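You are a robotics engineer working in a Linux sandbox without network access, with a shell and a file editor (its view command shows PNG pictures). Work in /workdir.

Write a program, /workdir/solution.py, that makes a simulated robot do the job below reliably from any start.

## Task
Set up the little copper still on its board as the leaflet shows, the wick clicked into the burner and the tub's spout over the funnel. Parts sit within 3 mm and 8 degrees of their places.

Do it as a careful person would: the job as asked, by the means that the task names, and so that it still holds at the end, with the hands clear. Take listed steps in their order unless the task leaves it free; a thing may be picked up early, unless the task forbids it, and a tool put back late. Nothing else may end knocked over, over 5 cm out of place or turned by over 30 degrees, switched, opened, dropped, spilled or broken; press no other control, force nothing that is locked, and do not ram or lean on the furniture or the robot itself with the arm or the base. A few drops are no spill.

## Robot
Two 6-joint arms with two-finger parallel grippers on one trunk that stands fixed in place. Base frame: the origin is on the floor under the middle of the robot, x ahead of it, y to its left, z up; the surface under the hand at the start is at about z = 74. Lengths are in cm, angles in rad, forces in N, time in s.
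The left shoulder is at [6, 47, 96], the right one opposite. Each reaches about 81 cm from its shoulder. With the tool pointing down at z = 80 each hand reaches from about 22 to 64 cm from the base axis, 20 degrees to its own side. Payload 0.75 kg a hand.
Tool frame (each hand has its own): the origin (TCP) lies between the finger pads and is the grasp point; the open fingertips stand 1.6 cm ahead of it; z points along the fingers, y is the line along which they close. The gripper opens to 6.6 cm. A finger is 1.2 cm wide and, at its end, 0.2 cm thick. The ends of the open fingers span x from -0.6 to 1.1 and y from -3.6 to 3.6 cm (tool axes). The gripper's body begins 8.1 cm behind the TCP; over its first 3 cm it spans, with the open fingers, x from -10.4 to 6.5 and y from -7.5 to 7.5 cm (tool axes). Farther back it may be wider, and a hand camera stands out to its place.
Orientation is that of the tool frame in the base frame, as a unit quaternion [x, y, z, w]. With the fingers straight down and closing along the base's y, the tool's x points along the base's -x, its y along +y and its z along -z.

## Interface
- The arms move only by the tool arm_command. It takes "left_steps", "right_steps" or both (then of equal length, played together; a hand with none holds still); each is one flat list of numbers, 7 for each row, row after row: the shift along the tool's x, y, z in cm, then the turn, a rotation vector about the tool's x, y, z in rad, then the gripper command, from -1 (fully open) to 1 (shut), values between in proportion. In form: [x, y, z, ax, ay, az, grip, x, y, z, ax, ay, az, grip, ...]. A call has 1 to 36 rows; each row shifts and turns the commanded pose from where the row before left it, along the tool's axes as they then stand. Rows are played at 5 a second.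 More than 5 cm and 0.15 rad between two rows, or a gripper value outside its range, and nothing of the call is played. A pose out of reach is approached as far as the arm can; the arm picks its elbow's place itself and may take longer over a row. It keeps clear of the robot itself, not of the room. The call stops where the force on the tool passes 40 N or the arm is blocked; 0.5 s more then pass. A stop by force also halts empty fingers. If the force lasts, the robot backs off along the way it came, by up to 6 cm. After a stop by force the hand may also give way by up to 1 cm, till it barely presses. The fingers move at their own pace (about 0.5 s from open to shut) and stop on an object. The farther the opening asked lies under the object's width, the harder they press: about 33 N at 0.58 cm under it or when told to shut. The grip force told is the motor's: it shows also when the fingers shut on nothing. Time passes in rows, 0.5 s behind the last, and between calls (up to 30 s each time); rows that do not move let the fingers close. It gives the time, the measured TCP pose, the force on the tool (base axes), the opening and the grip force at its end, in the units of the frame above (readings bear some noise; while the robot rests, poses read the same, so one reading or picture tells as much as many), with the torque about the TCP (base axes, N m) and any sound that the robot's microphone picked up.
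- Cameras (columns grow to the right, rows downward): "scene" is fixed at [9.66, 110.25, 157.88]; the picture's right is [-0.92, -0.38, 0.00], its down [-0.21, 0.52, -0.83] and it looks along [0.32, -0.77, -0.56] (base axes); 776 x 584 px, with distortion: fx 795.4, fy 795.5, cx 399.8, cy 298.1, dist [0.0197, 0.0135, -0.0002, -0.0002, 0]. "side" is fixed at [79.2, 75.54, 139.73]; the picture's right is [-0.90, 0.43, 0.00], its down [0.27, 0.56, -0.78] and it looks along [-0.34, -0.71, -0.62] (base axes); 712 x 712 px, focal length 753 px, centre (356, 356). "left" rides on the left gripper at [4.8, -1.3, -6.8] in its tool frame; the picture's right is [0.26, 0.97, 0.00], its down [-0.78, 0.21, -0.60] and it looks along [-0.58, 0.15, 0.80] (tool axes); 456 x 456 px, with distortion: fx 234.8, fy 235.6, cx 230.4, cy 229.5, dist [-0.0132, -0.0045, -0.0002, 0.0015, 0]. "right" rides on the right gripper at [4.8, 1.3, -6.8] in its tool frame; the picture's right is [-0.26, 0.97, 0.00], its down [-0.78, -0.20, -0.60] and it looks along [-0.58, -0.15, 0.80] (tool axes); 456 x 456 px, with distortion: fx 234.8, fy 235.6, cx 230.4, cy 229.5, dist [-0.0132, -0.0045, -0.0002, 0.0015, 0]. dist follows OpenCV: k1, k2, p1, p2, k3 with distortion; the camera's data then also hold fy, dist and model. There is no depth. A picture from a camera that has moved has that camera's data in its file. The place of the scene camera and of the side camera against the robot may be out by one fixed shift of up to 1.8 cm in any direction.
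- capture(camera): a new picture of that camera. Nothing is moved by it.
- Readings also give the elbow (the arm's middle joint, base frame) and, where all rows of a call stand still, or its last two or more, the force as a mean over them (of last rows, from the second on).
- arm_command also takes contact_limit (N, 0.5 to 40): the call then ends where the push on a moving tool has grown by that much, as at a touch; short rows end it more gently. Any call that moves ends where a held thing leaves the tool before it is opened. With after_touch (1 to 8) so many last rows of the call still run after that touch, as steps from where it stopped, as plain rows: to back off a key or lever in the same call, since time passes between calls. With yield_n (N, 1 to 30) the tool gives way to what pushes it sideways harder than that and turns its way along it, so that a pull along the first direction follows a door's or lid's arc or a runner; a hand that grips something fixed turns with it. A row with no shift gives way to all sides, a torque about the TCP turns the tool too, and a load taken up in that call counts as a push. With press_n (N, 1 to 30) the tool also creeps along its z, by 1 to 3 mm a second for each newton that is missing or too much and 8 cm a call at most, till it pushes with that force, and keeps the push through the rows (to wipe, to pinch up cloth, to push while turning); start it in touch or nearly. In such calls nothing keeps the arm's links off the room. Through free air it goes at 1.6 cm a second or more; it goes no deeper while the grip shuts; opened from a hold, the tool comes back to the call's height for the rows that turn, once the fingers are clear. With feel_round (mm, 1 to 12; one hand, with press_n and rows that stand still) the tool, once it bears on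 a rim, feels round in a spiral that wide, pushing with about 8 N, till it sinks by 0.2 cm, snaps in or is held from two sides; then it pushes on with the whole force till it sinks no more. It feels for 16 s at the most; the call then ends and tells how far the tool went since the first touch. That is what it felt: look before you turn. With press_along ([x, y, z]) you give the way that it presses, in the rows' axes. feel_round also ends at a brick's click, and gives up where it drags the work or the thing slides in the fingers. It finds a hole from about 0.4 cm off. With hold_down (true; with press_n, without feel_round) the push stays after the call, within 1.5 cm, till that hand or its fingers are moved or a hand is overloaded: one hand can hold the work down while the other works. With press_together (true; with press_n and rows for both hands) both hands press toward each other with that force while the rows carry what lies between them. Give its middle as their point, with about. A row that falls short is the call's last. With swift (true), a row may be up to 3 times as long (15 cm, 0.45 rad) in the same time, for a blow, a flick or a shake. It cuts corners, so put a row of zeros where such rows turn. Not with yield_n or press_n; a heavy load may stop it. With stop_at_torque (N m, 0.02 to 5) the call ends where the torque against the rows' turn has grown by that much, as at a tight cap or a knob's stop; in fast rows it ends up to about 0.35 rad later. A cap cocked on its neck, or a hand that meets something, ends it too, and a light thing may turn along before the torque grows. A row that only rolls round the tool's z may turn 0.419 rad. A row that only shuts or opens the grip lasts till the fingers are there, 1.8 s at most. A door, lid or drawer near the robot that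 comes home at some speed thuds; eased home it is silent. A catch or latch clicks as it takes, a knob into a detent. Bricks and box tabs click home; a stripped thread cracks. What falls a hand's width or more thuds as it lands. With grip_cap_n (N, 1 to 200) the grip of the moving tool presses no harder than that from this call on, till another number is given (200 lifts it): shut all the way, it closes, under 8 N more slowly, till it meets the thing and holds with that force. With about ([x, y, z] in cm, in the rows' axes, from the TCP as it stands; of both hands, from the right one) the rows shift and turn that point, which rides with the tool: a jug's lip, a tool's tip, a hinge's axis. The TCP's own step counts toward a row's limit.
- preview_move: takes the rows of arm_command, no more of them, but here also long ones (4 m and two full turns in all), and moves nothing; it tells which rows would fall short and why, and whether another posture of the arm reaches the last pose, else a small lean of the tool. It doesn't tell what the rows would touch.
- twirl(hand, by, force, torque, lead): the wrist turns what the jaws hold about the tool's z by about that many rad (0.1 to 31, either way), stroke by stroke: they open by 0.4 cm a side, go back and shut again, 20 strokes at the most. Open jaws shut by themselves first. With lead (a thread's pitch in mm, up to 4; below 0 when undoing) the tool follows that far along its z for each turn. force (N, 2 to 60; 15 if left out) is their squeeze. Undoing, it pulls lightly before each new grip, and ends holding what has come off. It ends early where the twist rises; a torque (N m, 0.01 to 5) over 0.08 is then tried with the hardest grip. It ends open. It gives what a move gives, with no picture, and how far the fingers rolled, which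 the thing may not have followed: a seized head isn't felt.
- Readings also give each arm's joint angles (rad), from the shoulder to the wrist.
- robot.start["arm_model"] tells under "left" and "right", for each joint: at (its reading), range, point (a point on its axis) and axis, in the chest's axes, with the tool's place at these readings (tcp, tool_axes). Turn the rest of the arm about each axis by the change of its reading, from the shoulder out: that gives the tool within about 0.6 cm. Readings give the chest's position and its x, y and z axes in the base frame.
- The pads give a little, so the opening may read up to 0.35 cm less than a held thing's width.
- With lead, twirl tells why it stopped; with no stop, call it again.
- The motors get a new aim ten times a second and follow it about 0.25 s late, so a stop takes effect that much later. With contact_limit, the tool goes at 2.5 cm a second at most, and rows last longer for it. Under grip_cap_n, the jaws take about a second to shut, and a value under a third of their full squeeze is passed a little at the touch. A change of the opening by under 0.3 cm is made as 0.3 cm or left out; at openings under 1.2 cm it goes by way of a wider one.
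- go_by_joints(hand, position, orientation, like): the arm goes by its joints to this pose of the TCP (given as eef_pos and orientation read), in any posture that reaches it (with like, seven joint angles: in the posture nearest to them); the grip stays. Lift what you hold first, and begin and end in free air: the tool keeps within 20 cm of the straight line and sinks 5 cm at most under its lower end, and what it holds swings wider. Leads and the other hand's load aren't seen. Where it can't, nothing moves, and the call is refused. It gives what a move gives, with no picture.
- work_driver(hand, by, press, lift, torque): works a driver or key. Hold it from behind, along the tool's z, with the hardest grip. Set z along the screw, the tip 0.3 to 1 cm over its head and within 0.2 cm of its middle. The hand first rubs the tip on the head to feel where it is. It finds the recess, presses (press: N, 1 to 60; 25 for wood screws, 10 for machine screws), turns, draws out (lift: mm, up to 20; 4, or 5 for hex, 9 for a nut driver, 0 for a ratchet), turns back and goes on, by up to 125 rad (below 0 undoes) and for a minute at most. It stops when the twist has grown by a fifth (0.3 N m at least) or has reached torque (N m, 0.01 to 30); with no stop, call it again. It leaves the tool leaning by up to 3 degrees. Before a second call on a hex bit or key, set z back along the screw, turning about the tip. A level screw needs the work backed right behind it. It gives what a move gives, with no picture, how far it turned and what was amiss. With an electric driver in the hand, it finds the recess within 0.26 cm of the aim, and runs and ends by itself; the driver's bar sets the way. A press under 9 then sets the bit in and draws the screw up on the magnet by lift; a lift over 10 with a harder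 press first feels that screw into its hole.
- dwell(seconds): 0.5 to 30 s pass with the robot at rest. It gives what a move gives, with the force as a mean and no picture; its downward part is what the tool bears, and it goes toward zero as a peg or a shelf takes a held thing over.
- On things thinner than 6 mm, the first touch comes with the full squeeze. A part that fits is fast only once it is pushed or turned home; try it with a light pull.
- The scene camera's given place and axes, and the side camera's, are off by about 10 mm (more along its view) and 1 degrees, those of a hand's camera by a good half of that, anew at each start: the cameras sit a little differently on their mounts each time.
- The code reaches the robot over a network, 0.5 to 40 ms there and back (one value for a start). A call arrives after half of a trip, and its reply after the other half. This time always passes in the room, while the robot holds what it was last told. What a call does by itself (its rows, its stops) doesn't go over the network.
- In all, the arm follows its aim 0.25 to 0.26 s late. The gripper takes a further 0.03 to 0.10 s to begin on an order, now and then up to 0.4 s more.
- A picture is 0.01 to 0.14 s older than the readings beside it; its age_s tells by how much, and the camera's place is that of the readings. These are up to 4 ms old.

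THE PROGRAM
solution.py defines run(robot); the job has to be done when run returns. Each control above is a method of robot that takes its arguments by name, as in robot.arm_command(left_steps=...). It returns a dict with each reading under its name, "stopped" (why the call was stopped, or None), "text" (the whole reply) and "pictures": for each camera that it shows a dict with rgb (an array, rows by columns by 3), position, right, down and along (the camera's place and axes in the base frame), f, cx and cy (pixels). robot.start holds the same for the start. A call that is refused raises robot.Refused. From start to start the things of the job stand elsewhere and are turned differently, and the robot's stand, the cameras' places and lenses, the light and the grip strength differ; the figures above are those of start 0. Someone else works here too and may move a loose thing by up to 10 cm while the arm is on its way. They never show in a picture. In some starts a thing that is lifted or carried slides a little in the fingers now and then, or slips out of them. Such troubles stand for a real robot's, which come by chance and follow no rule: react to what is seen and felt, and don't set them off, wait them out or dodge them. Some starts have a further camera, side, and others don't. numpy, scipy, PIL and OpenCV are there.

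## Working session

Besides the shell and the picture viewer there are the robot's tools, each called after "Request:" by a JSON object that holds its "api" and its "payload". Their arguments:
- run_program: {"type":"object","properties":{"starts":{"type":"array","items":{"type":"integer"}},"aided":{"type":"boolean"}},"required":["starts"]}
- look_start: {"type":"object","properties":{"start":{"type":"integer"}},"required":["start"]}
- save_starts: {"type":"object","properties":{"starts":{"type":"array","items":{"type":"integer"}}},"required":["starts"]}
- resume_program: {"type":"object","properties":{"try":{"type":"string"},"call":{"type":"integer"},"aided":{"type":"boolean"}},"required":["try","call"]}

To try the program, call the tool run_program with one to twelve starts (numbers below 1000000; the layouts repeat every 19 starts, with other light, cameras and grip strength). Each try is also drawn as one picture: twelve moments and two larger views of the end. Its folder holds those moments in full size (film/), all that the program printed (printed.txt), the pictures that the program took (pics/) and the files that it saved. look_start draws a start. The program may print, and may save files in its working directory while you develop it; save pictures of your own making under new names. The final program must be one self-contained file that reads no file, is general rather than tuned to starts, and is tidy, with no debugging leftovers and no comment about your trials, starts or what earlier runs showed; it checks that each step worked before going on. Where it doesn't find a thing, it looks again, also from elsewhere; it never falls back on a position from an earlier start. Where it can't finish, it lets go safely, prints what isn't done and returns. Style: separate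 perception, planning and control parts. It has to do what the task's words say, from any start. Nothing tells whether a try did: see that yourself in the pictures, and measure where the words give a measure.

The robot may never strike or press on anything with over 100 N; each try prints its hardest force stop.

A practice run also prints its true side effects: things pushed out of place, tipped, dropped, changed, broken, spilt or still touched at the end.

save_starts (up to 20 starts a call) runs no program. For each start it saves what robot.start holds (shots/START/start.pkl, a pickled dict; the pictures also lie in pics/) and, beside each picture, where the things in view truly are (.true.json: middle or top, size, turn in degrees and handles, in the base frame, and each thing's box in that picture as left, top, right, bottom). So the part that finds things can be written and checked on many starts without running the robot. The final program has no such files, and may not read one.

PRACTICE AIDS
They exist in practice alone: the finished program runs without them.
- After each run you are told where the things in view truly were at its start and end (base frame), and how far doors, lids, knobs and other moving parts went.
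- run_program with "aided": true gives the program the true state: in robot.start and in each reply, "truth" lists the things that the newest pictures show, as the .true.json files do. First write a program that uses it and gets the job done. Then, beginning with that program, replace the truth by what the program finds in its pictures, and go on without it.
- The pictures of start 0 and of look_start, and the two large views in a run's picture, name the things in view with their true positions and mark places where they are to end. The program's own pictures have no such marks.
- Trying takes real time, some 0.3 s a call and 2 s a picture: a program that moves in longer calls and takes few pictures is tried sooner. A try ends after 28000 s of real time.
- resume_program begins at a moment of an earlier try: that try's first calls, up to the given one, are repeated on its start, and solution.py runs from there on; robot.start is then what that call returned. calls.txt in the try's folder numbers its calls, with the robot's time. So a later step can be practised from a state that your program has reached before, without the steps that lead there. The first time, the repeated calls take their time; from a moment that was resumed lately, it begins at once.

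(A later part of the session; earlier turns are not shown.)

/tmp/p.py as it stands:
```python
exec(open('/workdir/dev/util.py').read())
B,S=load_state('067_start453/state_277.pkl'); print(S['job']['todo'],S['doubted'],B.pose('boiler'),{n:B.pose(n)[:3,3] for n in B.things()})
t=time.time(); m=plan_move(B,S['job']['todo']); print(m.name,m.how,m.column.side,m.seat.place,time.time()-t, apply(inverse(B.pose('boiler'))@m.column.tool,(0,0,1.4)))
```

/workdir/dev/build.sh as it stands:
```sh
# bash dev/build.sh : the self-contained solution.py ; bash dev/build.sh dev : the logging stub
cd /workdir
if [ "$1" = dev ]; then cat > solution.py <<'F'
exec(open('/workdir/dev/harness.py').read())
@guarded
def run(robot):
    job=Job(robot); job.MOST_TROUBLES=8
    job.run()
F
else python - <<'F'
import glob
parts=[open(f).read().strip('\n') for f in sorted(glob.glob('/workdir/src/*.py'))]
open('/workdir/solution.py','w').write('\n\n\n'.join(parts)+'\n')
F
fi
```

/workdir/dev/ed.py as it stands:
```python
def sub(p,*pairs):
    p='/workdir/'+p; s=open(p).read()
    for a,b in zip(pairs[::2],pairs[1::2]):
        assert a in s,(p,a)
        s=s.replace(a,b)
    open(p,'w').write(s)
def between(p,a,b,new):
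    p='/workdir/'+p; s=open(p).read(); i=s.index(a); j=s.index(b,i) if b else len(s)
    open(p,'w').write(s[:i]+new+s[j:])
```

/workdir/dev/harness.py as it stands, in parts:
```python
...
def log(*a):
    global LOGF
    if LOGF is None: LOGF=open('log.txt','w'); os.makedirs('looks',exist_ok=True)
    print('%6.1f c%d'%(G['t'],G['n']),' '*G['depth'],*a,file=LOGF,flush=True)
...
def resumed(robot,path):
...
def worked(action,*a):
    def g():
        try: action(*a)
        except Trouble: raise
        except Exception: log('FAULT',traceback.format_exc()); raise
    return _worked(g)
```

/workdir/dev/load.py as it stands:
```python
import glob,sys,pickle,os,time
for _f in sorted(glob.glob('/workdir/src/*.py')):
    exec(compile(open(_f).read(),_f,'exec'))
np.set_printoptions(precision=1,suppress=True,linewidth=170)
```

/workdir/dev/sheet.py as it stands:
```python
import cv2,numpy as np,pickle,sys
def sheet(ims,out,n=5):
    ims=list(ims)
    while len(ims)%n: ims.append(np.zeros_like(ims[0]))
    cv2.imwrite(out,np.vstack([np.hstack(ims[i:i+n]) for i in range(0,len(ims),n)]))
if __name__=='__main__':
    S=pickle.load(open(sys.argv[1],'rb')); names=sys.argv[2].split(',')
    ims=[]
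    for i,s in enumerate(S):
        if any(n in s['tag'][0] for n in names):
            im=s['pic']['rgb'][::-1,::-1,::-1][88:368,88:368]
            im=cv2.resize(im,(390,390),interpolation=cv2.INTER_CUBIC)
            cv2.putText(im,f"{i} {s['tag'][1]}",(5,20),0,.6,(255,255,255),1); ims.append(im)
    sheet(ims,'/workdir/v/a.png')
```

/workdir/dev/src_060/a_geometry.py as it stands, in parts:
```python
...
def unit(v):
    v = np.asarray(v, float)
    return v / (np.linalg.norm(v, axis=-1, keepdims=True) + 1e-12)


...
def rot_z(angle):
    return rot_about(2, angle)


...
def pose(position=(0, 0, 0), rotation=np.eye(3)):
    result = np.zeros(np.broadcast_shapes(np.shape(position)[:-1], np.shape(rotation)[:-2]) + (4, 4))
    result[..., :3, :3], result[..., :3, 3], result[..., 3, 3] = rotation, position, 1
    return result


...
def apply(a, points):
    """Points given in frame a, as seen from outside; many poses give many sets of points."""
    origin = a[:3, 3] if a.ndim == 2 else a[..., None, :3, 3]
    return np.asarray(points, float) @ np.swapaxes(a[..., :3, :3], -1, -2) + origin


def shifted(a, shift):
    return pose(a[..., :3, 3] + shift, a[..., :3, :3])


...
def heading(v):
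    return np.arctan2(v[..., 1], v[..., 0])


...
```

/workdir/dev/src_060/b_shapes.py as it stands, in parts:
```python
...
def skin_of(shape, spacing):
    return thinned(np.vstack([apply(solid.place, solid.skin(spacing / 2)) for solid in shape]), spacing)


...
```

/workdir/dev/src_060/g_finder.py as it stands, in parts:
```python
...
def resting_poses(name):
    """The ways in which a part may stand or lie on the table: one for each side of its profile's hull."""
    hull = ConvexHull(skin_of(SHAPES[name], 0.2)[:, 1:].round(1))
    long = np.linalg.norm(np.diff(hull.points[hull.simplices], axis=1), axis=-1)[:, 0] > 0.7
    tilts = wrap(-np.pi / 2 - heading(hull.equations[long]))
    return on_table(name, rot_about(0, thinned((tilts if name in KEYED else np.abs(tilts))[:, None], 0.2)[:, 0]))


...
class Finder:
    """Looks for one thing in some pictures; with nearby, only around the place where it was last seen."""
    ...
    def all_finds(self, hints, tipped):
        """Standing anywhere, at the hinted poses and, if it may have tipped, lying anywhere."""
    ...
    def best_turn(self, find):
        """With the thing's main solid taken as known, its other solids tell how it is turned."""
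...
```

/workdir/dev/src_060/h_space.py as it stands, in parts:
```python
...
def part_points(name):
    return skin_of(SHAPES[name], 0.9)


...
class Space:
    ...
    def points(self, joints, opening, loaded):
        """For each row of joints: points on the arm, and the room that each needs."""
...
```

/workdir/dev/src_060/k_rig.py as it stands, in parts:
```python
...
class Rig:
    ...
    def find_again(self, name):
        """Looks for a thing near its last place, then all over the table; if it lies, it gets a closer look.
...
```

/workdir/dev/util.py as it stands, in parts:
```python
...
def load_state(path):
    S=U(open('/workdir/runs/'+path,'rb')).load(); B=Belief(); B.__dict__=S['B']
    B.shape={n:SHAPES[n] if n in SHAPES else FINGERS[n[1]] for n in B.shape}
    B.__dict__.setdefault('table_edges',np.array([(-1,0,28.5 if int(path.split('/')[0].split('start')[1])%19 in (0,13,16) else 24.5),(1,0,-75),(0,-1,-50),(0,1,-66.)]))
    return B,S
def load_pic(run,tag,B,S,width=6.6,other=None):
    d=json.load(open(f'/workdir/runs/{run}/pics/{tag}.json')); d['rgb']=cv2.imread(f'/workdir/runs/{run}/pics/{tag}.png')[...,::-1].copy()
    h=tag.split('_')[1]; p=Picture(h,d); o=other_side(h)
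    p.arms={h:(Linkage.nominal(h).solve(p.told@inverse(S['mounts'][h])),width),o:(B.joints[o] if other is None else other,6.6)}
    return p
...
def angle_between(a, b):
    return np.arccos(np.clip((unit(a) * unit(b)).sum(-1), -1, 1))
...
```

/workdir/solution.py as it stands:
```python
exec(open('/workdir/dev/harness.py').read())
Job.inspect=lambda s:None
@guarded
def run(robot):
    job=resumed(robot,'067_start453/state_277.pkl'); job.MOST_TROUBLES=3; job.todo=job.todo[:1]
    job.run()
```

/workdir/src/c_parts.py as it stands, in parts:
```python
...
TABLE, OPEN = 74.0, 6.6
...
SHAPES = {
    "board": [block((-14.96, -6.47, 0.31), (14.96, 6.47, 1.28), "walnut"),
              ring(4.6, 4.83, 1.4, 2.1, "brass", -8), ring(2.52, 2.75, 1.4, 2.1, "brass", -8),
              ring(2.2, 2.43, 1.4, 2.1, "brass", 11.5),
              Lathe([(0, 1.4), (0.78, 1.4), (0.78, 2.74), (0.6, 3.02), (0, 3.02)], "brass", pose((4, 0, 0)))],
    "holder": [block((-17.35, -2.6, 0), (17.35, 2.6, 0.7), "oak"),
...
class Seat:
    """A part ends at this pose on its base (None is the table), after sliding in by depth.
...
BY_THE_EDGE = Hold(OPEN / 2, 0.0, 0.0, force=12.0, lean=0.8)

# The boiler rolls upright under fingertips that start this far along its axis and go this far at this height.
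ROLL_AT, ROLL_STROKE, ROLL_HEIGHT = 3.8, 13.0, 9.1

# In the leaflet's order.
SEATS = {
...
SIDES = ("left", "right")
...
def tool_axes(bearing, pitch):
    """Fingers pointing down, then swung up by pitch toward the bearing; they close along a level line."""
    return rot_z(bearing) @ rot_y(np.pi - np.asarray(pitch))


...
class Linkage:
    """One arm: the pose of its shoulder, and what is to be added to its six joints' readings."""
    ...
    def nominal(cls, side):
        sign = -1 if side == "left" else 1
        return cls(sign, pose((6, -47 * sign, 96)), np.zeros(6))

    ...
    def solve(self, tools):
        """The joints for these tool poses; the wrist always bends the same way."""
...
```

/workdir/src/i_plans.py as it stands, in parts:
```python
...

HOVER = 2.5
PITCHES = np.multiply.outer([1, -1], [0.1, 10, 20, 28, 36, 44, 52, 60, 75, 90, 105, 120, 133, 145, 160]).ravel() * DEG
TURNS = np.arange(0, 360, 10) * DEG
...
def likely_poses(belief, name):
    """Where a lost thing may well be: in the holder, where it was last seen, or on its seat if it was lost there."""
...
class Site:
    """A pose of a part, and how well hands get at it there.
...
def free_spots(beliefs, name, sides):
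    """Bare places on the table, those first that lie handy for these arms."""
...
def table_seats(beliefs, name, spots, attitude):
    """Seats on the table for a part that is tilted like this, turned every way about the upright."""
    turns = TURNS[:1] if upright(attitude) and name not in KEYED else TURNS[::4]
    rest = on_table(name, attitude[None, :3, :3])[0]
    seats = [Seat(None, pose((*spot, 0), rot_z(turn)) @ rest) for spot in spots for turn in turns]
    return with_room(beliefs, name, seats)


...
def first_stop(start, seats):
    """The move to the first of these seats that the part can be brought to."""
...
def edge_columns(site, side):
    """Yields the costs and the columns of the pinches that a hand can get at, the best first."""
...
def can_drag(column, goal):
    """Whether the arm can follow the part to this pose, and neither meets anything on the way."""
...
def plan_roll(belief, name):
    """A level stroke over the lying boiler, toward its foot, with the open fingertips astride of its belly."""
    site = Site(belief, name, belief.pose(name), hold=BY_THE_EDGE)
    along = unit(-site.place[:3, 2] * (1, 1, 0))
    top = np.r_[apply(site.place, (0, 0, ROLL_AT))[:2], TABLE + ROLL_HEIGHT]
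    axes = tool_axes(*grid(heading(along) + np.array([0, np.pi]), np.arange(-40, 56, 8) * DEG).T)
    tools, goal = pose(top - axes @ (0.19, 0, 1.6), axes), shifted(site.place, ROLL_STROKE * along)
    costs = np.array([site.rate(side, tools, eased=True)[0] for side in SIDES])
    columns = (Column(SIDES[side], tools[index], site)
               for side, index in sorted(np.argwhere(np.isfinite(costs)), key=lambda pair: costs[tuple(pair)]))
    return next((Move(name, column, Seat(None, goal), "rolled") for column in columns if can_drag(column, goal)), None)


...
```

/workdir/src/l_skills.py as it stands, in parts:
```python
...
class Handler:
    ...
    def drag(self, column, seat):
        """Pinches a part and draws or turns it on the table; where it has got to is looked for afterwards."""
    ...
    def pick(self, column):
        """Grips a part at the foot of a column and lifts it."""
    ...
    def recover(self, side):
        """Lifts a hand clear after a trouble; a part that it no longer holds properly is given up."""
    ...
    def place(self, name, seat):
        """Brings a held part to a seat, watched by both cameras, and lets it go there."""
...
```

View /workdir/runs/071_start453/film.png

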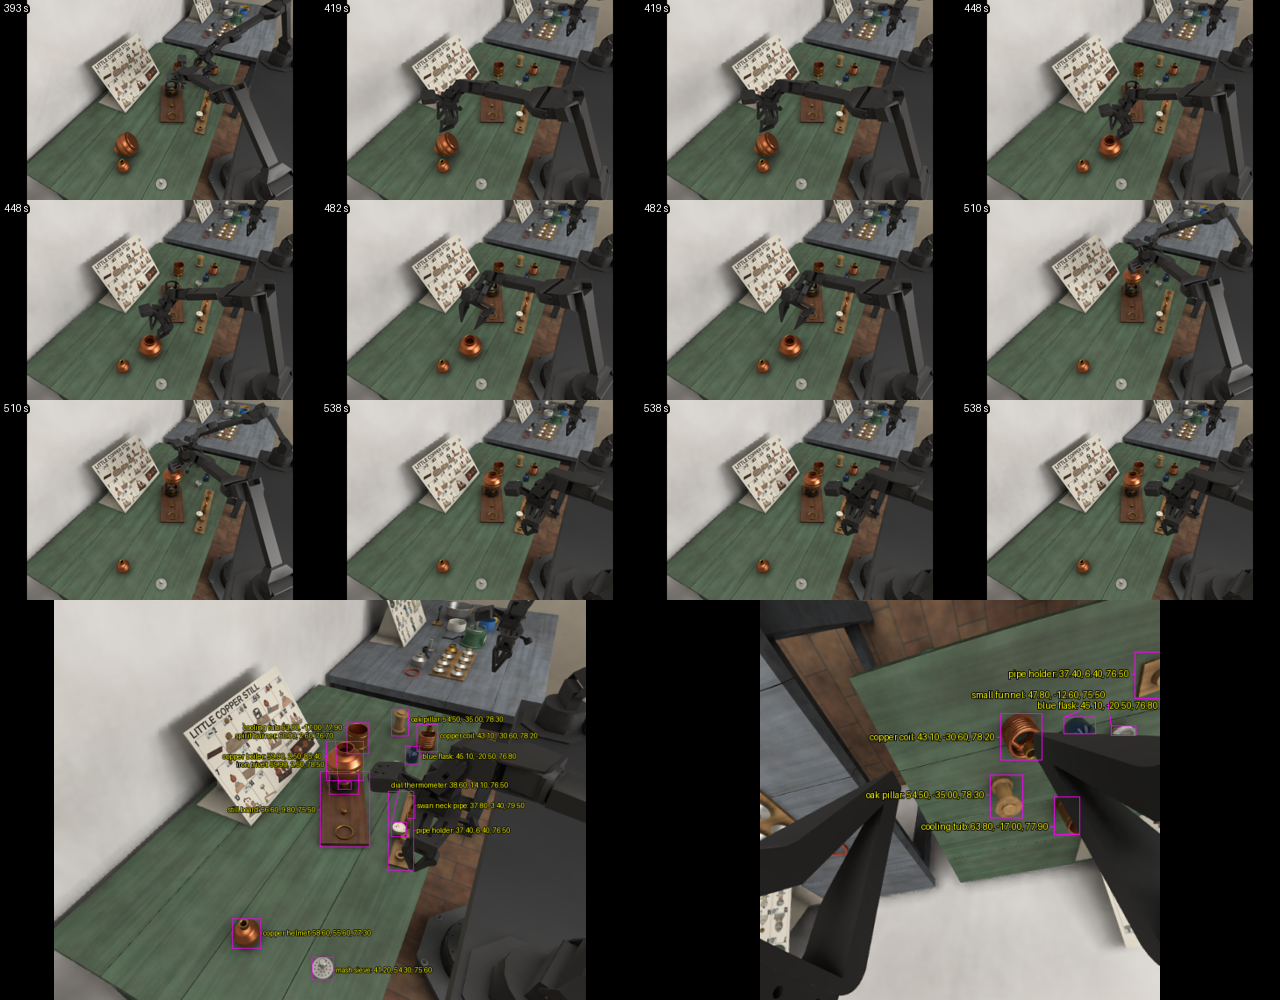

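```bash
cd /workdir && python - <<'F'
exec(open('dev/ed.py').read())
sub('src/i_plans.py','''    along = unit(-site.place[:3, 2] * (1, 1, 0))
    top = np.r_[apply(site.place, (0, 0, ROLL_AT))[:2], TABLE + ROLL_HEIGHT]
''','''    along, points = unit(-site.place[:3, 2] * (1, 1, 0)), apply(site.place, skin_of(SHAPES[name], 0.2))
    flanks = points[np.abs((points - site.place[:3, 3]) @ np.cross(UP, along)) > OPEN / 2]
    top = flanks[flanks[:, 2] > flanks[:, 2].max() - 0.3].mean(0) - 0.25 * UP
''','ROLL_STROKE * along','STROKE * along','HOVER = 2.5\n','HOVER, STROKE = 2.5, 13.0\n',
'''    """A level stroke over the lying boiler, toward its foot, with the open fingertips astride of its belly."""''',
'''    """A level stroke that rolls the fallen boiler onto its foot, with the open fingertips pressed on its flanks."""''')
sub('src/c_parts.py','''
# The boiler rolls upright under fingertips that start this far along its axis and go this far at this height.
ROLL_AT, ROLL_STROKE, ROLL_HEIGHT = 3.8, 13.0, 9.1
''','')
F
cat >> /tmp/p.py <<'F'
print(apply(m.column.tool,(.19,0,1.6)))
F
python /tmp/p.py | tail -2
cat > dev/stub_lay.py <<'F'
exec(open('/workdir/dev/harness.py').read())
Job.inspect=lambda s:None
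CASES={449:(822,'tub'),455:(344,'trivet')}
def lay(job,name):
    rig,B=job.rig,job.belief
    for s in SIDES: job.handler.recover(s)
    start=Site(B,name,B.pose(name)); where=[B],name,free_spots([B],name,[start.best_side])[:8]
    rests=resting_poses(name); rests=rests[np.abs(rests[:,2,2])<.2]
    m=first_stop(start,table_seats(*where,rests[0])); log('LAY',m.seat.place)
    job.handler.pick(m.column); worked(job.handler.place,name,m.seat)
def spoil(job,name):
    rig,B=job.rig,job.belief
    for s in SIDES: job.handler.recover(s)
    rig.doubted.add(name); rig.find_again(name)
    site=Site(B,name,B.pose(name),hold=BY_THE_EDGE); cols=[c for s in SIDES for _,c in islice(edge_columns(site,s),8)]
    mid=apply(site.place,part_points(name)).mean(0)
    for turn in np.array([60,-60,90,-90,120,-120])*DEG:
        goal=pose(mid,rot_z(turn))@shifted(site.place,-mid)
        if np.isinf(Site(B,name,goal).least_cost):
            for c in cols:
                if can_drag(c,goal): log('SPOIL',turn/DEG,heading(goal[:3,2])/DEG); return job.handler.drag(c,Seat(None,goal))
    log('NO SPOIL')
@guarded
def run(robot):
    k=int(os.getcwd().split('start')[-1]); call,name=CASES[k]
    job=resumed(robot,'067_start%d/state_%d.pkl'%(k,call)); job.MOST_TROUBLES=5; job.todo=job.todo[:1]
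    lay(job,name); worked(spoil,job,name)
    job.run()
F
cp dev/stub_lay.py solution.py; grep -A3 "STATE 822" runs/067_start449/log.txt | cut -c1-150;  grep -A3 "STATE 344" runs/067_start455/log.txt | cut -c1-150
```

```text
 [ 0.    0.    0.    1.  ]] 1.850092887878418 [-0.11  3.56  1.29]
[61.87 47.36 83.12]
 847.8 c822  STATE 822 ['pillar'] MB 283
 847.8 c822  settle pillar [-0.04  0.01  0.   -0.   -0.   -0.  ]
 847.8 c822  STATE 822 ['tub'] MB 283
 847.8 c822  pick tub col(right [ 68.73 -22.17  81.93] lean44 b34 rise10.5)
 854.3 c824   L240 r tub=76 moved [-0. -0. -0.] |  w1.66
 855.5 c826   L241 r tub=86 moved [0. 0. 0.] |  w1.66
 569.0 c344  STATE 344 ['trivet'] MB 278
 570.2 c345  pick trivet col(left [34.36 34.96 80.63] lean20 b-78 rise10.5)
 574.5 c347   L84 l trivet=85 moved [ 0.01  0.01 -0.  ] | hol95 boi91 w1.83
 576.0 c349   L85 l trivet=88 moved [0. 0. 0.] | boa91 hol95 boi92 the89 w1.83
```

Request:
{"api": "resume_program", "payload": {"try": "067_start449", "call": 822, "aided": true}}

```text
start 449: the program ran to its end; ended at 848 s after 0 calls; force stops 0; side effects: none; picture: runs/072_start449/film.png
truly, at the start (base frame, cm): still board middle [49.3, 6.5, 75.5], turned 102.0 degrees; spirit burner middle [46.0, 51.5, 75.3], turned -4.0 degrees; iron trivet middle [34.6, 37.8, 77.1], turned 138.0 degrees; copper boiler middle [49.4, 33.4, 78.4], turned -101.0 degrees; mash sieve middle [60.3, 52.7, 75.6], turned 167.0 degrees; copper helmet middle [72.5, 41.8, 77.3], turned 8.0 degrees; oak pillar middle [49.7, -36.4, 78.3], turned 177.0 degrees; cooling tub middle [69.0, -23.0, 77.9], turned 146.0 degrees; copper coil middle [33.4, -17.5, 78.2], turned -20.0 degrees; swan neck pipe middle [29.9, 7.7, 79.5],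 turned -89.0 degrees; dial thermometer middle [29.7, 19.7, 77.0], turned -89.0 degrees; blue flask middle [47.7, -19.0, 76.8], turned 119.0 degrees; small funnel middle [38.7, -28.2, 75.5], turned -173.0 degrees; wick plug middle [26.3, 1.2, 75.0], turned -61.0 degrees; pipe holder middle [29.9, 10.7, 76.5], turned -89.0 degrees; leaflet middle [70.5, 10.2, 87.3], turned -91.0 degrees
truly, at the end (base frame, cm): still board middle [49.3, 6.5, 75.5], turned 102.0 degrees; spirit burner middle [50.9, -1.3, 76.7], turned -170.0 degrees; iron trivet middle [50.9, -1.3, 78.5], turned 31.0 degrees; copper boiler middle [50.9, -1.3, 85.4], turned 168.0 degrees; mash sieve middle [50.8, -1.2, 89.9], turned 72.0 degrees; copper helmet middle [50.9, -1.2, 92.3], turned -26.0 degrees; oak pillar middle [48.5, 10.4, 79.7], turned -69.0 degrees; cooling tub middle [69.0, -23.0, 77.9], turned 146.0 degrees; copper coil middle [33.4, -17.5, 78.2], turned -20.0 degrees; swan neck pipe middle [33.9, 18.1, 79.1], turned 46.0 degrees; dial thermometer middle [29.7, 19.7, 77.0], turned -89.0 degrees; blue flask middle [46.8, 17.7, 78.2], turned 106.0 degrees; small funnel middle [46.9, 17.7, 81.4], turned -139.0 degrees; wick plug middle [50.9, -1.3, 78.4], turned -179.0 degrees; leaflet middle [70.5, 10.2, 87.3], turned -91.0 degrees; pipe holder middle [29.8, 10.7, 76.5], turned -89.0 degrees
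lay(job,name); worked(spoil,job,name)
    ~~~^^^^^^^^^^
  File "solution.py", line 9, in lay
    m=first_stop(start,table_seats(*where,rests[0])); log('LAY',m.seat.place)
                                                                ^^^^^^
AttributeError: 'NoneType' object has no attribute 'seat'
```

```bash
cd /workdir && ls runs | tail -4 && diff -r dev/src_060 src | grep -c '^[<>]' ; cat > /tmp/p2.py <<'F'
exec(open('/workdir/dev/util.py').read())
for path,name in (('067_start449/state_822.pkl','tub'),('067_start449/state_863.pkl','tub'),('067_start455/state_793.pkl','tub'),('067_start455/state_841.pkl','tub'),('067_start455/state_344.pkl','trivet'),('067_start449/state_294.pkl','trivet')):
    B,S=load_state(path); start=Site(B,name,B.pose(name)); where=[B],name,free_spots([B],name,[start.best_side])[:8]
    rests=resting_poses(name); rests=rests[np.abs(rests[:,2,2])<.2]; t=time.time()
    ms=[first_stop(start,table_seats(*where,r)) for r in rests]
    print(path,S['job']['todo'][0],B.pose(name)[:3,3],B.parent[name],[m and (m.column.side,m.seat.place[:3,3],int(heading(m.seat.place[:3,2])/DEG)) for m in ms],'%.0fs'%(time.time()-t),flush=True)
F
OMP_NUM_THREADS=1 python /tmp/p2.py
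```

```text
069_start453
070_start453
071_start453
072_start449
134
067_start449/state_822.pkl tub [ 70.91 -24.8   74.  ] None [None, ('right', array([ 52.  , -30.  ,  77.64]), -90)] 12s
067_start449/state_863.pkl tub [38.03 -9.97 74.  ] None [('right', array([ 48.  , -22.  ,  77.64]), -150), ('right', array([ 48.  , -22.  ,  77.64]), -90)] 1s
067_start455/state_793.pkl tub [ 59.1  -18.9   73.98] None [None, ('right', array([ 48.  , -22.  ,  77.64]), -50)] 11s
067_start455/state_841.pkl tub [ 42.11 -12.03  74.  ] None [('right', array([ 44.  , -16.  ,  77.64]), -110), ('right', array([ 44.  , -16.  ,  77.64]), -90)] 1s
067_start455/state_344.pkl trivet [30.26 33.98 73.99] None [('left', array([38.  , 36.  , 78.42]), -90)] 0s
067_start449/state_294.pkl trivet [35.27 37.66 74.  ] None [('left', array([42.  , 48.  , 78.42]), -90)] 0s
```

```bash
cd /workdir && python - <<'F'
exec(open('dev/ed.py').read())
sub('dev/stub_lay.py','table_seats(*where,rests[0])','table_seats(*where,rests[-1])')
F
cp dev/stub_lay.py solution.py; grep -n "rests\[" solution.py
```

```text
8:    rests=resting_poses(name); rests=rests[np.abs(rests[:,2,2])<.2]
9:    m=first_stop(start,table_seats(*where,rests[-1])); log('LAY',m.seat.place)
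```

Request:
{"api": "resume_program", "payload": {"try": "067_start449", "call": 822, "aided": true}}

```text
start 449: the program ran to its end; ended at 1450 s after 313 calls; force stops 0; side effects: none; picture: runs/073_start449/film.png
truly, at the start (base frame, cm): still board middle [49.3, 6.5, 75.5], turned 102.0 degrees; spirit burner middle [46.0, 51.5, 75.3], turned -4.0 degrees; iron trivet middle [34.6, 37.8, 77.1], turned 138.0 degrees; copper boiler middle [49.4, 33.4, 78.4], turned -101.0 degrees; mash sieve middle [60.3, 52.7, 75.6], turned 167.0 degrees; copper helmet middle [72.5, 41.8, 77.3], turned 8.0 degrees; oak pillar middle [49.7, -36.4, 78.3], turned 177.0 degrees; cooling tub middle [69.0, -23.0, 77.9], turned 146.0 degrees; copper coil middle [33.4, -17.5, 78.2], turned -20.0 degrees; swan neck pipe middle [29.9, 7.7, 79.5], turned -89.0 degrees; dial thermometer middle [29.7, 19.7, 77.0], turned -89.0 degrees; blue flask middle [47.7, -19.0, 76.8], turned 119.0 degrees; small funnel middle [38.7, -28.2, 75.5], turned -173.0 degrees; wick plug middle [26.3, 1.2, 75.0], turned -61.0 degrees; pipe holder middle [29.9, 10.7, 76.5], turned -89.0 degrees; leaflet middle [70.5, 10.2, 87.3], turned -91.0 degrees
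truly, at the end (base frame, cm): still board middle [49.3, 6.5, 75.5], turned 102.0 degrees; spirit burner middle [50.9, -1.3, 76.7], turned -170.0 degrees; iron trivet middle [50.9, -1.3, 78.5], turned 31.0 degrees; copper boiler middle [50.9, -1.3, 85.4], turned 168.0 degrees; mash sieve middle [50.8, -1.2, 89.9], turned 72.0 degrees; copper helmet middle [50.9, -1.2, 92.3], turned -26.0 degrees; oak pillar middle [48.4, 10.4, 79.6], turned -68.0 degrees; cooling tub middle [48.1, 12.5, 87.1], turned 99.0 degrees; copper coil middle [33.4, -17.5, 78.2], turned -20.0 degrees; swan neck pipe middle [33.9, 18.1, 79.1], turned 46.0 degrees; dial thermometer middle [29.7, 19.7, 77.0], turned -89.0 degrees; blue flask middle [46.8, 17.7, 78.2], turned 106.0 degrees; small funnel middle [46.9, 17.7, 81.4], turned -139.0 degrees; wick plug middle [50.9, -1.3, 78.4], turned -179.0 degrees; pipe holder middle [29.8, 10.7, 76.5], turned -89.0 degrees
A step did not work: the tub is not to be found
A step did not work: the right arm stopped: stopped in row 1 (right hand): the held thing left the tool; the commanded pose is now the measured one
The still is set up.
```

```bash
cd /workdir && cut -c1-170 runs/073_start449/log.txt | grep -v "park\|take_view\| L[0-9]* \|steer\|lower" | head -70
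```

```text
   0.0 c822  LAY [[  1.     0.     0.    52.  ]
 [  0.     0.    -1.   -30.  ]
 [  0.     1.     0.    77.64]
 [  0.     0.     0.     1.  ]]
   0.0 c822  pick tub col(right [ 67.95 -23.08  81.93] lean44 b54 rise10.5)
 865.6 c839   opening 0.00 -> 0.43
 870.4 c842  place tub seat(None [ 52.   -30.    77.64])
 876.8 c844   insert tub seat(None [ 52.   -30.    77.64]) ['right'] [ 0.   -0.03  0.  ]
 892.2 c861   release tub seat(None [ 52.   -30.    77.64]) ['right'] <<run_path>.Site object at 0x7f0eb8a6d810>
 893.5 c862    opening 1.49 -> 1.51
 898.2 c866    settle tub [-0.92 -0.25  0.08 -0.06 -1.74  2.02]
 898.2 c866  find_again tub
 913.0 c871   found ['tub'] 2 {'tub': (0.92, [52.9, -29.6, 77.6], 89, -91)} 10.4s
 913.0 c871  SPOIL 59.99999999999999 -31.65014601950698
 913.0 c871  drag tub col(right [ 59.71 -31.1   77.68] lean22 b8 rise10.5) seat(None [ 50.16 -31.23  77.59])
 953.4 c891   opening 0.00 -> 1.06
 975.8 c902   opening 6.60 -> 6.60
 978.3 c903  STATE 903 ['tub'] MB 230
 979.6 c904  find_again tub
 985.2 c908   found ['tub'] 2 {} 8.9s
1002.7 c913   found ['tub'] 4 {} 17.0s
1002.7 c913   survey <<run_path>.Survey object at 0x7f0ec8bb4ad0> 4
1044.2 c931   found ['tub'] 8 {} 14.1s
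1044.2 c931   survey <<run_path>.Survey object at 0x7f0ec8bb4ad0> 4
1084.2 c949   found ['tub'] 8 {} 27.0s
1084.2 c949   TROUBLE in find_again the tub is not to be found
1084.2 c949  STATE 949 ['tub'] MB 231
1084.2 c949  find_again tub
1084.2 c949   survey <<run_path>.Survey object at 0x7f0eb8eeb9d0> 4
1138.3 c967   found ['tub'] 8 {'tub': (0.99, [50.9, -30.5, 77.5], 90, -28)} 12.5s
1156.7 c971   found ['tub'] 2 {'tub': (1.01, [51.0, -30.3, 77.5], 89, -28)} 9.2s
1156.7 c971  drag tub col(right [ 54.92 -26.73  76.47] lean10 b77 rise10.5) seat(None [ 47.29 -28.94  77.54])
1193.1 c984   opening 0.00 -> 1.93
1195.1 c986   REPLY arm_command stopped in row 1 (right hand): the held thing left the tool; the commanded pose is now the measured one []
1195.8 c987   TROUBLE in drag the right arm stopped: stopped in row 1 (right hand): the held thing left the tool; the commanded pose is now the measured one
1195.8 c987  STATE 987 ['tub'] MB 242
1196.7 c988  opening 1.86 -> 1.86
1198.8 c989  find_again tub
1204.2 c993   found ['tub'] 2 {} 10.1s
1221.6 c997   found ['tub'] 4 {'tub': (1.03, [51.4, -31.7, 77.6], 90, -17)} 16.4s
1221.6 c997  drag tub col(right [ 54.77 -26.52  76.33] lean1 b79 rise10.5) seat(None [ 54.17 -29.4   77.6 ])
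1265.0 c1009   opening 0.00 -> 0.65
1288.8 c1020   opening 6.60 -> 6.57
1291.3 c1021  STATE 1021 ['tub'] MB 249
1292.7 c1022  find_again tub
1298.0 c1026   found ['tub'] 2 {'tub': (0.95, [54.4, -29.5, 77.6], 89, -84)} 10.6s
1298.0 c1026  pick tub col(right [ 51.76 -37.68  78.03] lean45 b-86 rise13.4)
1351.7 c1048   opening 0.00 -> 0.38
1356.0 c1051  place tub seat(None [ 42. -14.  74.])
1363.4 c1053   insert tub seat(None [ 42. -14.  74.]) ['right'] [ 0.   -0.03  0.  ]
1373.2 c1065   release tub seat(None [ 42. -14.  74.]) ['right'] <<run_path>.Site object at 0x7f0eb8b543b0>
1374.3 c1066    opening 1.49 -> 1.51
1379.0 c1070    settle tub [ 0.05 -0.23 -0.09  0.02  0.01 -0.26]
1379.0 c1070  STATE 1070 ['tub'] MB 249
1379.0 c1070  pick tub col(left [ 43.92 -10.96  81.93] lean44 b-39 rise10.5)
1396.2 c1082   opening 0.00 -> 0.40
1401.4 c1085  place tub seat(pillar )
1410.3 c1091   insert tub seat(pillar ) ['right', 'left'] [-0.03  0.03 -0.  ]
1435.0 c1126   release tub seat(pillar ) ['right', 'left'] <<run_path>.Site object at 0x7f0eb8b543b0>
1436.5 c1127    opening 1.49 -> 1.47
1440.7 c1133    settle tub [-0.03  0.04 -0.    0.   -0.    2.78]
1440.7 c1133  STATE 1133 ['tub'] MB 249
1440.7 c1133  settle tub [-0.03  0.04  0.   -0.   -0.    2.78]
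1450.2 c1135  END real 1414 cpu 233 MB 249
```

View /workdir/runs/073_start449/film.png

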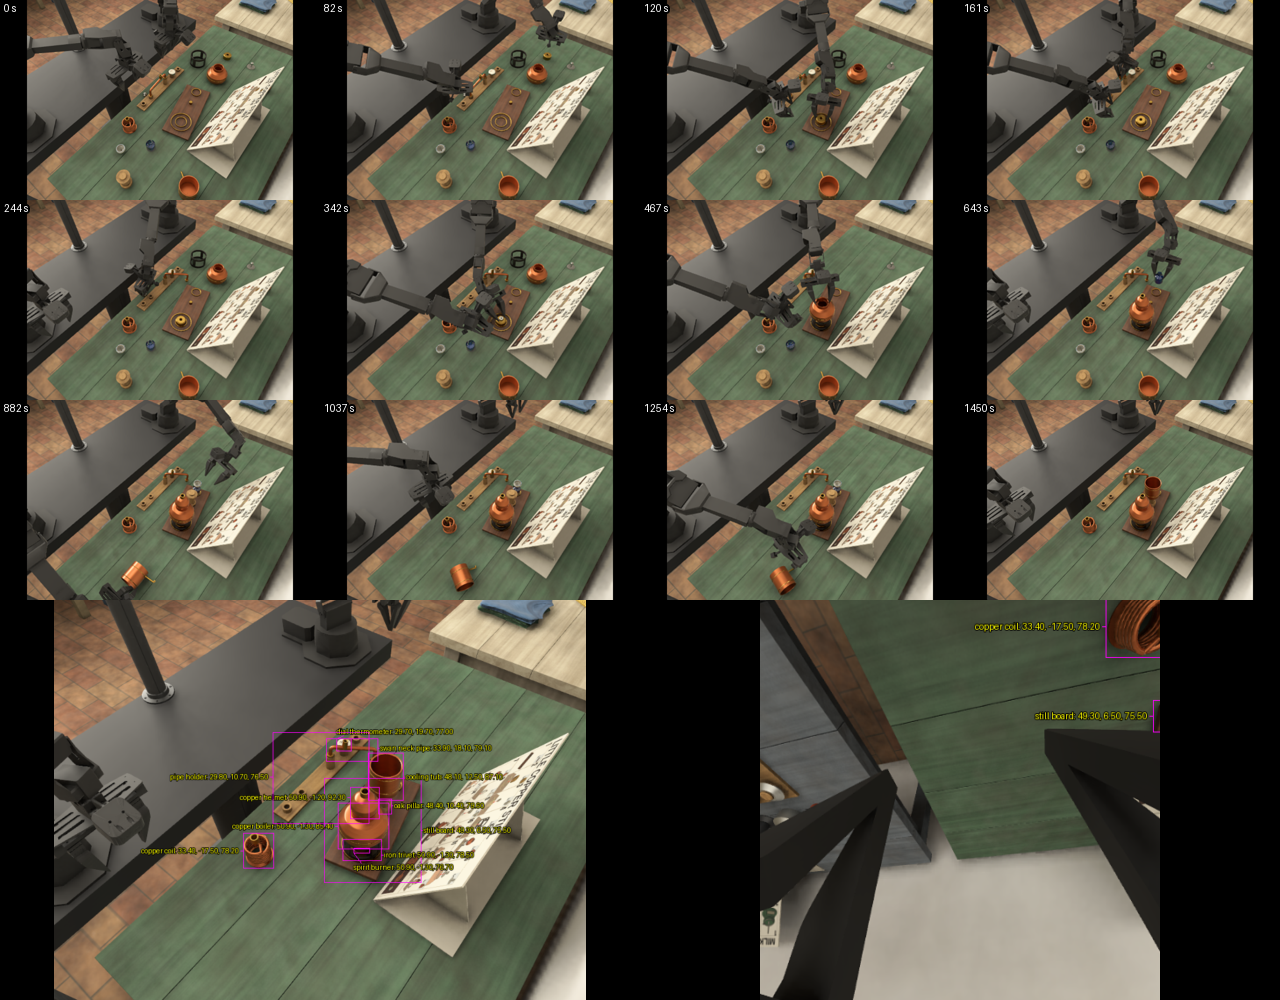

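```bash
cd /workdir; ls runs/073_start449/pics | grep png | sed -n '1,400p' | tr '\n' ' ' | cut -c1-1500; echo; grep -n "capture" runs/073_start449/calls.txt | awk -F: '{print $2}' | awk '$1>900 && $1<915' | cut -c1-100; cat dev/strip.py
```

```text
1003_left.png 1005_left.png 1007_left.png 1009_left.png 1012_right.png 1014_right.png 1016_right.png 1018_right.png 1020_right.png 1022_right.png 1025_right.png 1027_right.png 1029_right.png 1033_right.png 1035_right.png 1043_right.png 1045_right.png 1047_right.png 1049_right.png 1052_right.png 1054_right.png 1056_right.png 1059_right.png 1061_right.png 1077_right.png 1079_right.png 1082_right.png 1084_right.png 1086_right.png 1089_right.png 1094_right.png 1099_right.png 1101_right.png 1104_right.png 1107_right.png 1109_right.png 1112_right.png 1115_right.png 1117_right.png 1119_right.png 1121_right.png 1123_right.png 1127_left.png 1129_left.png 1131_left.png 1133_left.png 1135_left.png 1138_left.png 1143_right.png 1144_left.png 1145_right.png 1146_left.png 1148_right.png 1149_left.png 1152_right.png 1153_left.png 1156_right.png 1157_left.png 1161_right.png 1162_left.png 1165_right.png 1166_left.png 1170_right.png 1171_left.png 1174_right.png 1175_left.png 1177_right.png 1178_left.png 1180_right.png 1181_left.png 1183_right.png 1184_left.png 1186_right.png 1187_left.png 870_right.png 872_right.png 874_right.png 880_right.png 882_right.png 884_right.png 887_right.png 890_right.png 892_right.png 898_right.png 904_right.png 906_right.png 908_right.png 910_right.png 912_right.png 916_right.png 918_right.png 921_right.png 923_right.png 925_right.png 927_right.png 932_right.png 936_right.png 938_right.png 954_right.png 957_right.png 960_right.png 962_right.png 965_left.png 967_left

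906 981.0 s capture
908 985.2 s capture
911 998.9 s capture
913 1002.7 s capture
# python dev/strip.py RUN FROM TO [STEP] : the pictures between two calls -> v/a.png
import sys,glob,cv2,json,numpy as np
run=sys.argv[1]; a,b=map(int,sys.argv[2:4]); step=int(sys.argv[4]) if len(sys.argv)>4 else 1
caps=[l.split() for l in open(f'/workdir/runs/{run}/calls.txt') if 'capture' in l]
fs=sorted([f for f in glob.glob(f'/workdir/runs/{run}/pics/*.png') if not f.split('/')[-1].startswith('000')],key=lambda f:int(f.split('/')[-1].split('_')[0]))
ims=[]
for c,f in [(c,f) for c,f in zip(caps,fs) if a<=int(c[0])<=b][::step]:
    d=json.load(open(f[:-3]+'json')); im=cv2.resize(cv2.imread(f)[::-1,::-1].copy(),(212,212))
    cv2.rectangle(im,(0,0),(212,30),(0,0,0),-1)
    cv2.putText(im,'c%s %ss %s'%(c[0],c[1],f.split('/')[-1][:-4]),(2,12),0,.42,(0,255,255)); cv2.putText(im,str(np.round(d['position'],1)),(2,26),0,.42,(0,255,255)); ims.append(im)
ims+=[ims[0]*0]*(-len(ims)%6)
cv2.imwrite('/workdir/v/a.png',np.vstack([np.hstack(ims[i:i+6]) for i in range(0,len(ims),6)]))
```

Request:
{"api": "resume_program", "payload": {"try": "067_start455", "call": 344, "aided": true}}

```text
start 455: the program ran to its end; ended at 911 s after 213 calls; force stops 0; side effects: none; picture: runs/074_start455/film.png
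truly, at the start (base frame, cm): still board middle [50.8, 10.3, 75.5], turned -89.0 degrees; spirit burner middle [32.1, 52.5, 75.3], turned -60.0 degrees; iron trivet middle [30.0, 33.7, 77.1], turned 91.0 degrees; copper boiler middle [54.8, 38.9, 78.4], turned -55.0 degrees; mash sieve middle [41.1, 59.2, 75.6], turned -168.0 degrees; copper helmet middle [66.6, 53.0, 77.3], turned -25.0 degrees; oak pillar middle [39.1, -26.9, 78.3], turned -54.0 degrees; cooling tub middle [59.5, -17.1, 77.9], turned 71.0 degrees; copper coil middle [49.3, -42.8, 78.2], turned 58.0 degrees; swan neck pipe middle [30.8, 4.4, 79.5], turned -86.0 degrees; dial thermometer middle [37.7, 14.1, 75.7], turned -86.0 degrees; blue flask middle [38.5, 0.2, 76.8], turned -118.0 degrees; small funnel middle [42.8, -11.7, 75.5], turned -85.0 degrees; wick plug middle [31.3, 43.9, 75.0], turned 13.0 degrees; pipe holder middle [30.6, 7.5, 76.5], turned -86.0 degrees; leaflet middle [76.6, 18.8, 87.3], turned -82.0 degrees
truly, at the end (base frame, cm): still board middle [50.8, 10.3, 75.5], turned -89.0 degrees; spirit burner middle [50.6, 18.3, 76.7], turned 146.0 degrees; iron trivet middle [50.6, 18.2, 78.5], turned 31.0 degrees; copper boiler middle [54.8, 38.9, 78.4], turned -55.0 degrees; mash sieve middle [41.1, 59.2, 75.6], turned -168.0 degrees; copper helmet middle [66.6, 53.0, 77.3], turned -25.0 degrees; oak pillar middle [39.1, -26.9, 78.3], turned -54.0 degrees; cooling tub middle [59.5, -17.1, 77.9], turned 71.0 degrees; copper coil middle [49.3, -42.8, 78.2], turned 58.0 degrees; swan neck pipe middle [30.8, 4.4, 79.5], turned -86.0 degrees; dial thermometer middle [37.7, 14.1, 75.7], turned -86.0 degrees; blue flask middle [38.5, 0.2, 76.8], turned -118.0 degrees; small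 funnel middle [42.8, -11.7, 75.5], turned -85.0 degrees; wick plug middle [50.6, 18.3, 78.4], turned 38.0 degrees; pipe holder middle [30.6, 7.5, 76.5], turned -86.0 degrees
The still is set up.
```

```bash
cd /workdir; cut -c1-170 runs/074_start455/log.txt | grep -v "park\|take_view\| L[0-9]* \|steer\|lower" | head -50; python - <<'F'
import cv2,numpy as np
fs=['954_right','957_right','960_right','962_right']
ims=[cv2.imread(f'/workdir/runs/073_start449/pics/{f}.png')[::-1,::-1] for f in fs]
cv2.imwrite('/workdir/v/a.png',np.vstack([np.hstack(ims[:2]),np.hstack(ims[2:])]))
F
```

```text
 570.5 c345  LAY [[ 1.    0.    0.   38.  ]
 [ 0.    0.   -1.   36.  ]
 [ 0.    1.    0.   78.42]
 [ 0.    0.    0.    1.  ]]
 570.5 c345  pick trivet col(left [32.37 30.3  80.43] lean51 b-158 rise10.5)
 591.7 c364   opening 0.00 -> 0.51
 595.8 c367  place trivet seat(None [38.   36.   78.42])
 601.0 c369   insert trivet seat(None [38.   36.   78.42]) ['left'] [0.   0.03 0.  ]
 615.0 c384   release trivet seat(None [38.   36.   78.42]) ['left'] <<run_path>.Site object at 0x7ff9862ed810>
 616.5 c385    opening 1.58 -> 1.61
 621.4 c389    settle trivet [ 0.3  -0.14  0.06 -0.15 -0.   -0.15]
 621.4 c389  find_again trivet
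 629.9 c393   found ['trivet'] 2 {'trivet': (0.9, [37.7, 36.1, 78.5], 90, -90)} 11.4s
 629.9 c393  SPOIL -59.99999999999999 -150.07875520585975
 629.9 c393  drag trivet col(left [33.59 35.58 80.7 ] lean4 b-12 rise10.5) seat(None [40.25 34.63 78.46])
 669.9 c414   opening 0.00 -> 1.25
 691.4 c425   opening 6.60 -> 6.60
 693.7 c426  STATE 426 ['trivet'] MB 221
 694.6 c427  find_again trivet
 701.3 c432   found ['trivet'] 2 {} 9.3s
 719.0 c436   found ['trivet'] 4 {'trivet': (0.85, [35.6, 30.4, 78.4], 90, 25)} 15.2s
 719.0 c436  drag trivet col(left [38.69 36.93 80.63] lean20 b-73 rise10.5) seat(None [35.37 32.19 78.43])
 757.9 c450   opening 0.00 -> 1.21
 773.7 c461   opening 6.60 -> 6.60
 776.0 c462  STATE 462 ['trivet'] MB 238
 776.9 c463  find_again trivet
 776.9 c463   survey <<run_path>.Survey object at 0x7ff9987b8ad0> 4
 798.8 c480   found ['trivet'] 8 {'trivet': (0.89, [34.8, 33.2, 78.2], 89, -17)} 12.4s
 822.4 c486   found ['trivet'] 2 {'trivet': (0.91, [34.8, 33.2, 78.4], 90, -17)} 11.4s
 822.4 c486  pick trivet col(left [39.64 27.28 79.02] lean38 b-17 rise13.0)
 852.5 c506   opening 0.00 -> 0.55
 856.7 c509  place trivet seat(board )
 868.3 c515   insert trivet seat(board ) ['right', 'left'] [0.   0.03 0.  ]
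 893.0 c548   release trivet seat(board ) ['right', 'left'] <<run_path>.Site object at 0x7ff9863e0440>
 894.9 c549    opening 1.58 -> 1.61
 900.5 c555    settle trivet [-0.04  0.08 -0.03  0.04 -0.1   0.  ]
 900.5 c555  STATE 555 ['trivet'] MB 243
 900.5 c555  settle trivet [-0.04  0.08  0.    0.    0.    0.  ]
 911.2 c557  END real 707 cpu 101 MB 243
```

View /workdir/v/a.png

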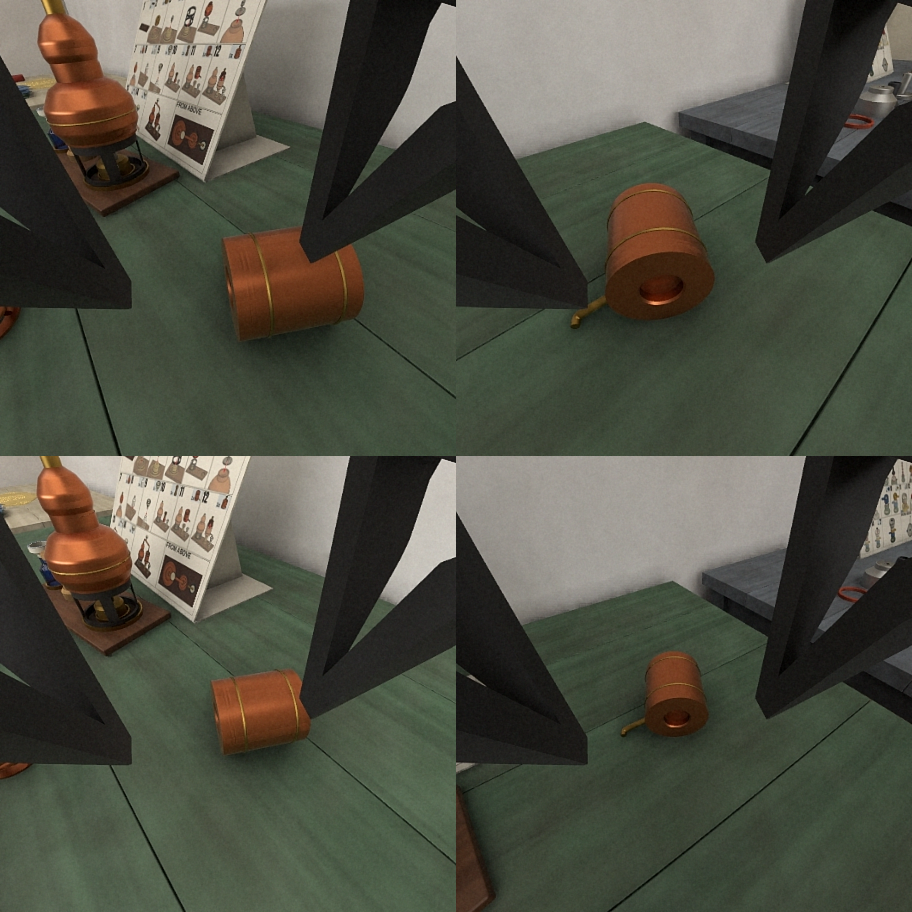

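```bash
cd /workdir; cat > /tmp/p3.py <<'F'
exec(open('/workdir/dev/util.py').read())
run='073_start449'; B,S=load_state(run+'/state_903.pkl')
L=Linkage.nominal('left'); park=L.solve(pose((30,-40*L.sign,103),tool_axes(0,.1)))
pics=[load_pic(run,t,B,S,6.6,park) for t in ('954_right','957_right','960_right','962_right')]
def show(f): return '%.2f %s tilt%d head%d spoutz%.2f seen%s'%(f.mark,f.place[:3,3],angle_between(f.place[:3,2],UP)/DEG,heading(f.place[:3,2])/DEG,f.place[2,0],f.spout_seen)
for ps in (pics[:2],pics):
    F=Finder(B,ps,'tub',True); fs=sorted(F.all_finds(likely_poses(B,'tub'),True),key=lambda f:-f.mark)
    for f in fs[:6]: print(show(f))
    print('best_turn',show(Finder(B,ps,'tub').best_turn(fs[0])))
F
OMP_NUM_THREADS=1 python /tmp/p3.py
```

```text
0.81 [ 50.69 -30.34  77.64] tilt89 head-29 spoutz0.00 seenFalse
0.79 [ 50.56 -30.62  77.58] tilt89 head-29 spoutz-0.19 seenFalse
0.76 [ 50.75 -30.38  77.65] tilt89 head-29 spoutz0.00 seenFalse
0.50 [ 54.63 -31.7   74.  ] tilt0 head0 spoutz0.00 seenFalse
0.50 [ 54.38 -31.7   74.  ] tilt0 head0 spoutz0.00 seenFalse
0.50 [ 53.93 -32.76  74.  ] tilt0 head0 spoutz0.00 seenFalse
best_turn 0.81 [ 50.74 -30.38  77.64] tilt89 head-29 spoutz0.00 seenFalse
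0.79 [ 50.86 -30.26  77.64] tilt89 head-29 spoutz0.00 seenFalse
0.72 [ 50.59 -30.57  77.6 ] tilt89 head-29 spoutz-0.12 seenFalse
0.71 [ 50.84 -30.4   77.69] tilt89 head-29 spoutz-0.02 seenFalse
0.59 [ 53.65 -32.7   74.  ] tilt0 head-29 spoutz0.00 seenFalse
0.55 [ 54.45 -31.79  74.  ] tilt1 head-76 spoutz-0.01 seenFalse
0.54 [ 54.48 -31.6   74.  ] tilt0 head0 spoutz0.00 seenFalse
best_turn 0.78 [ 50.8  -30.41  77.65] tilt89 head-29 spoutz0.00 seenFalse
```

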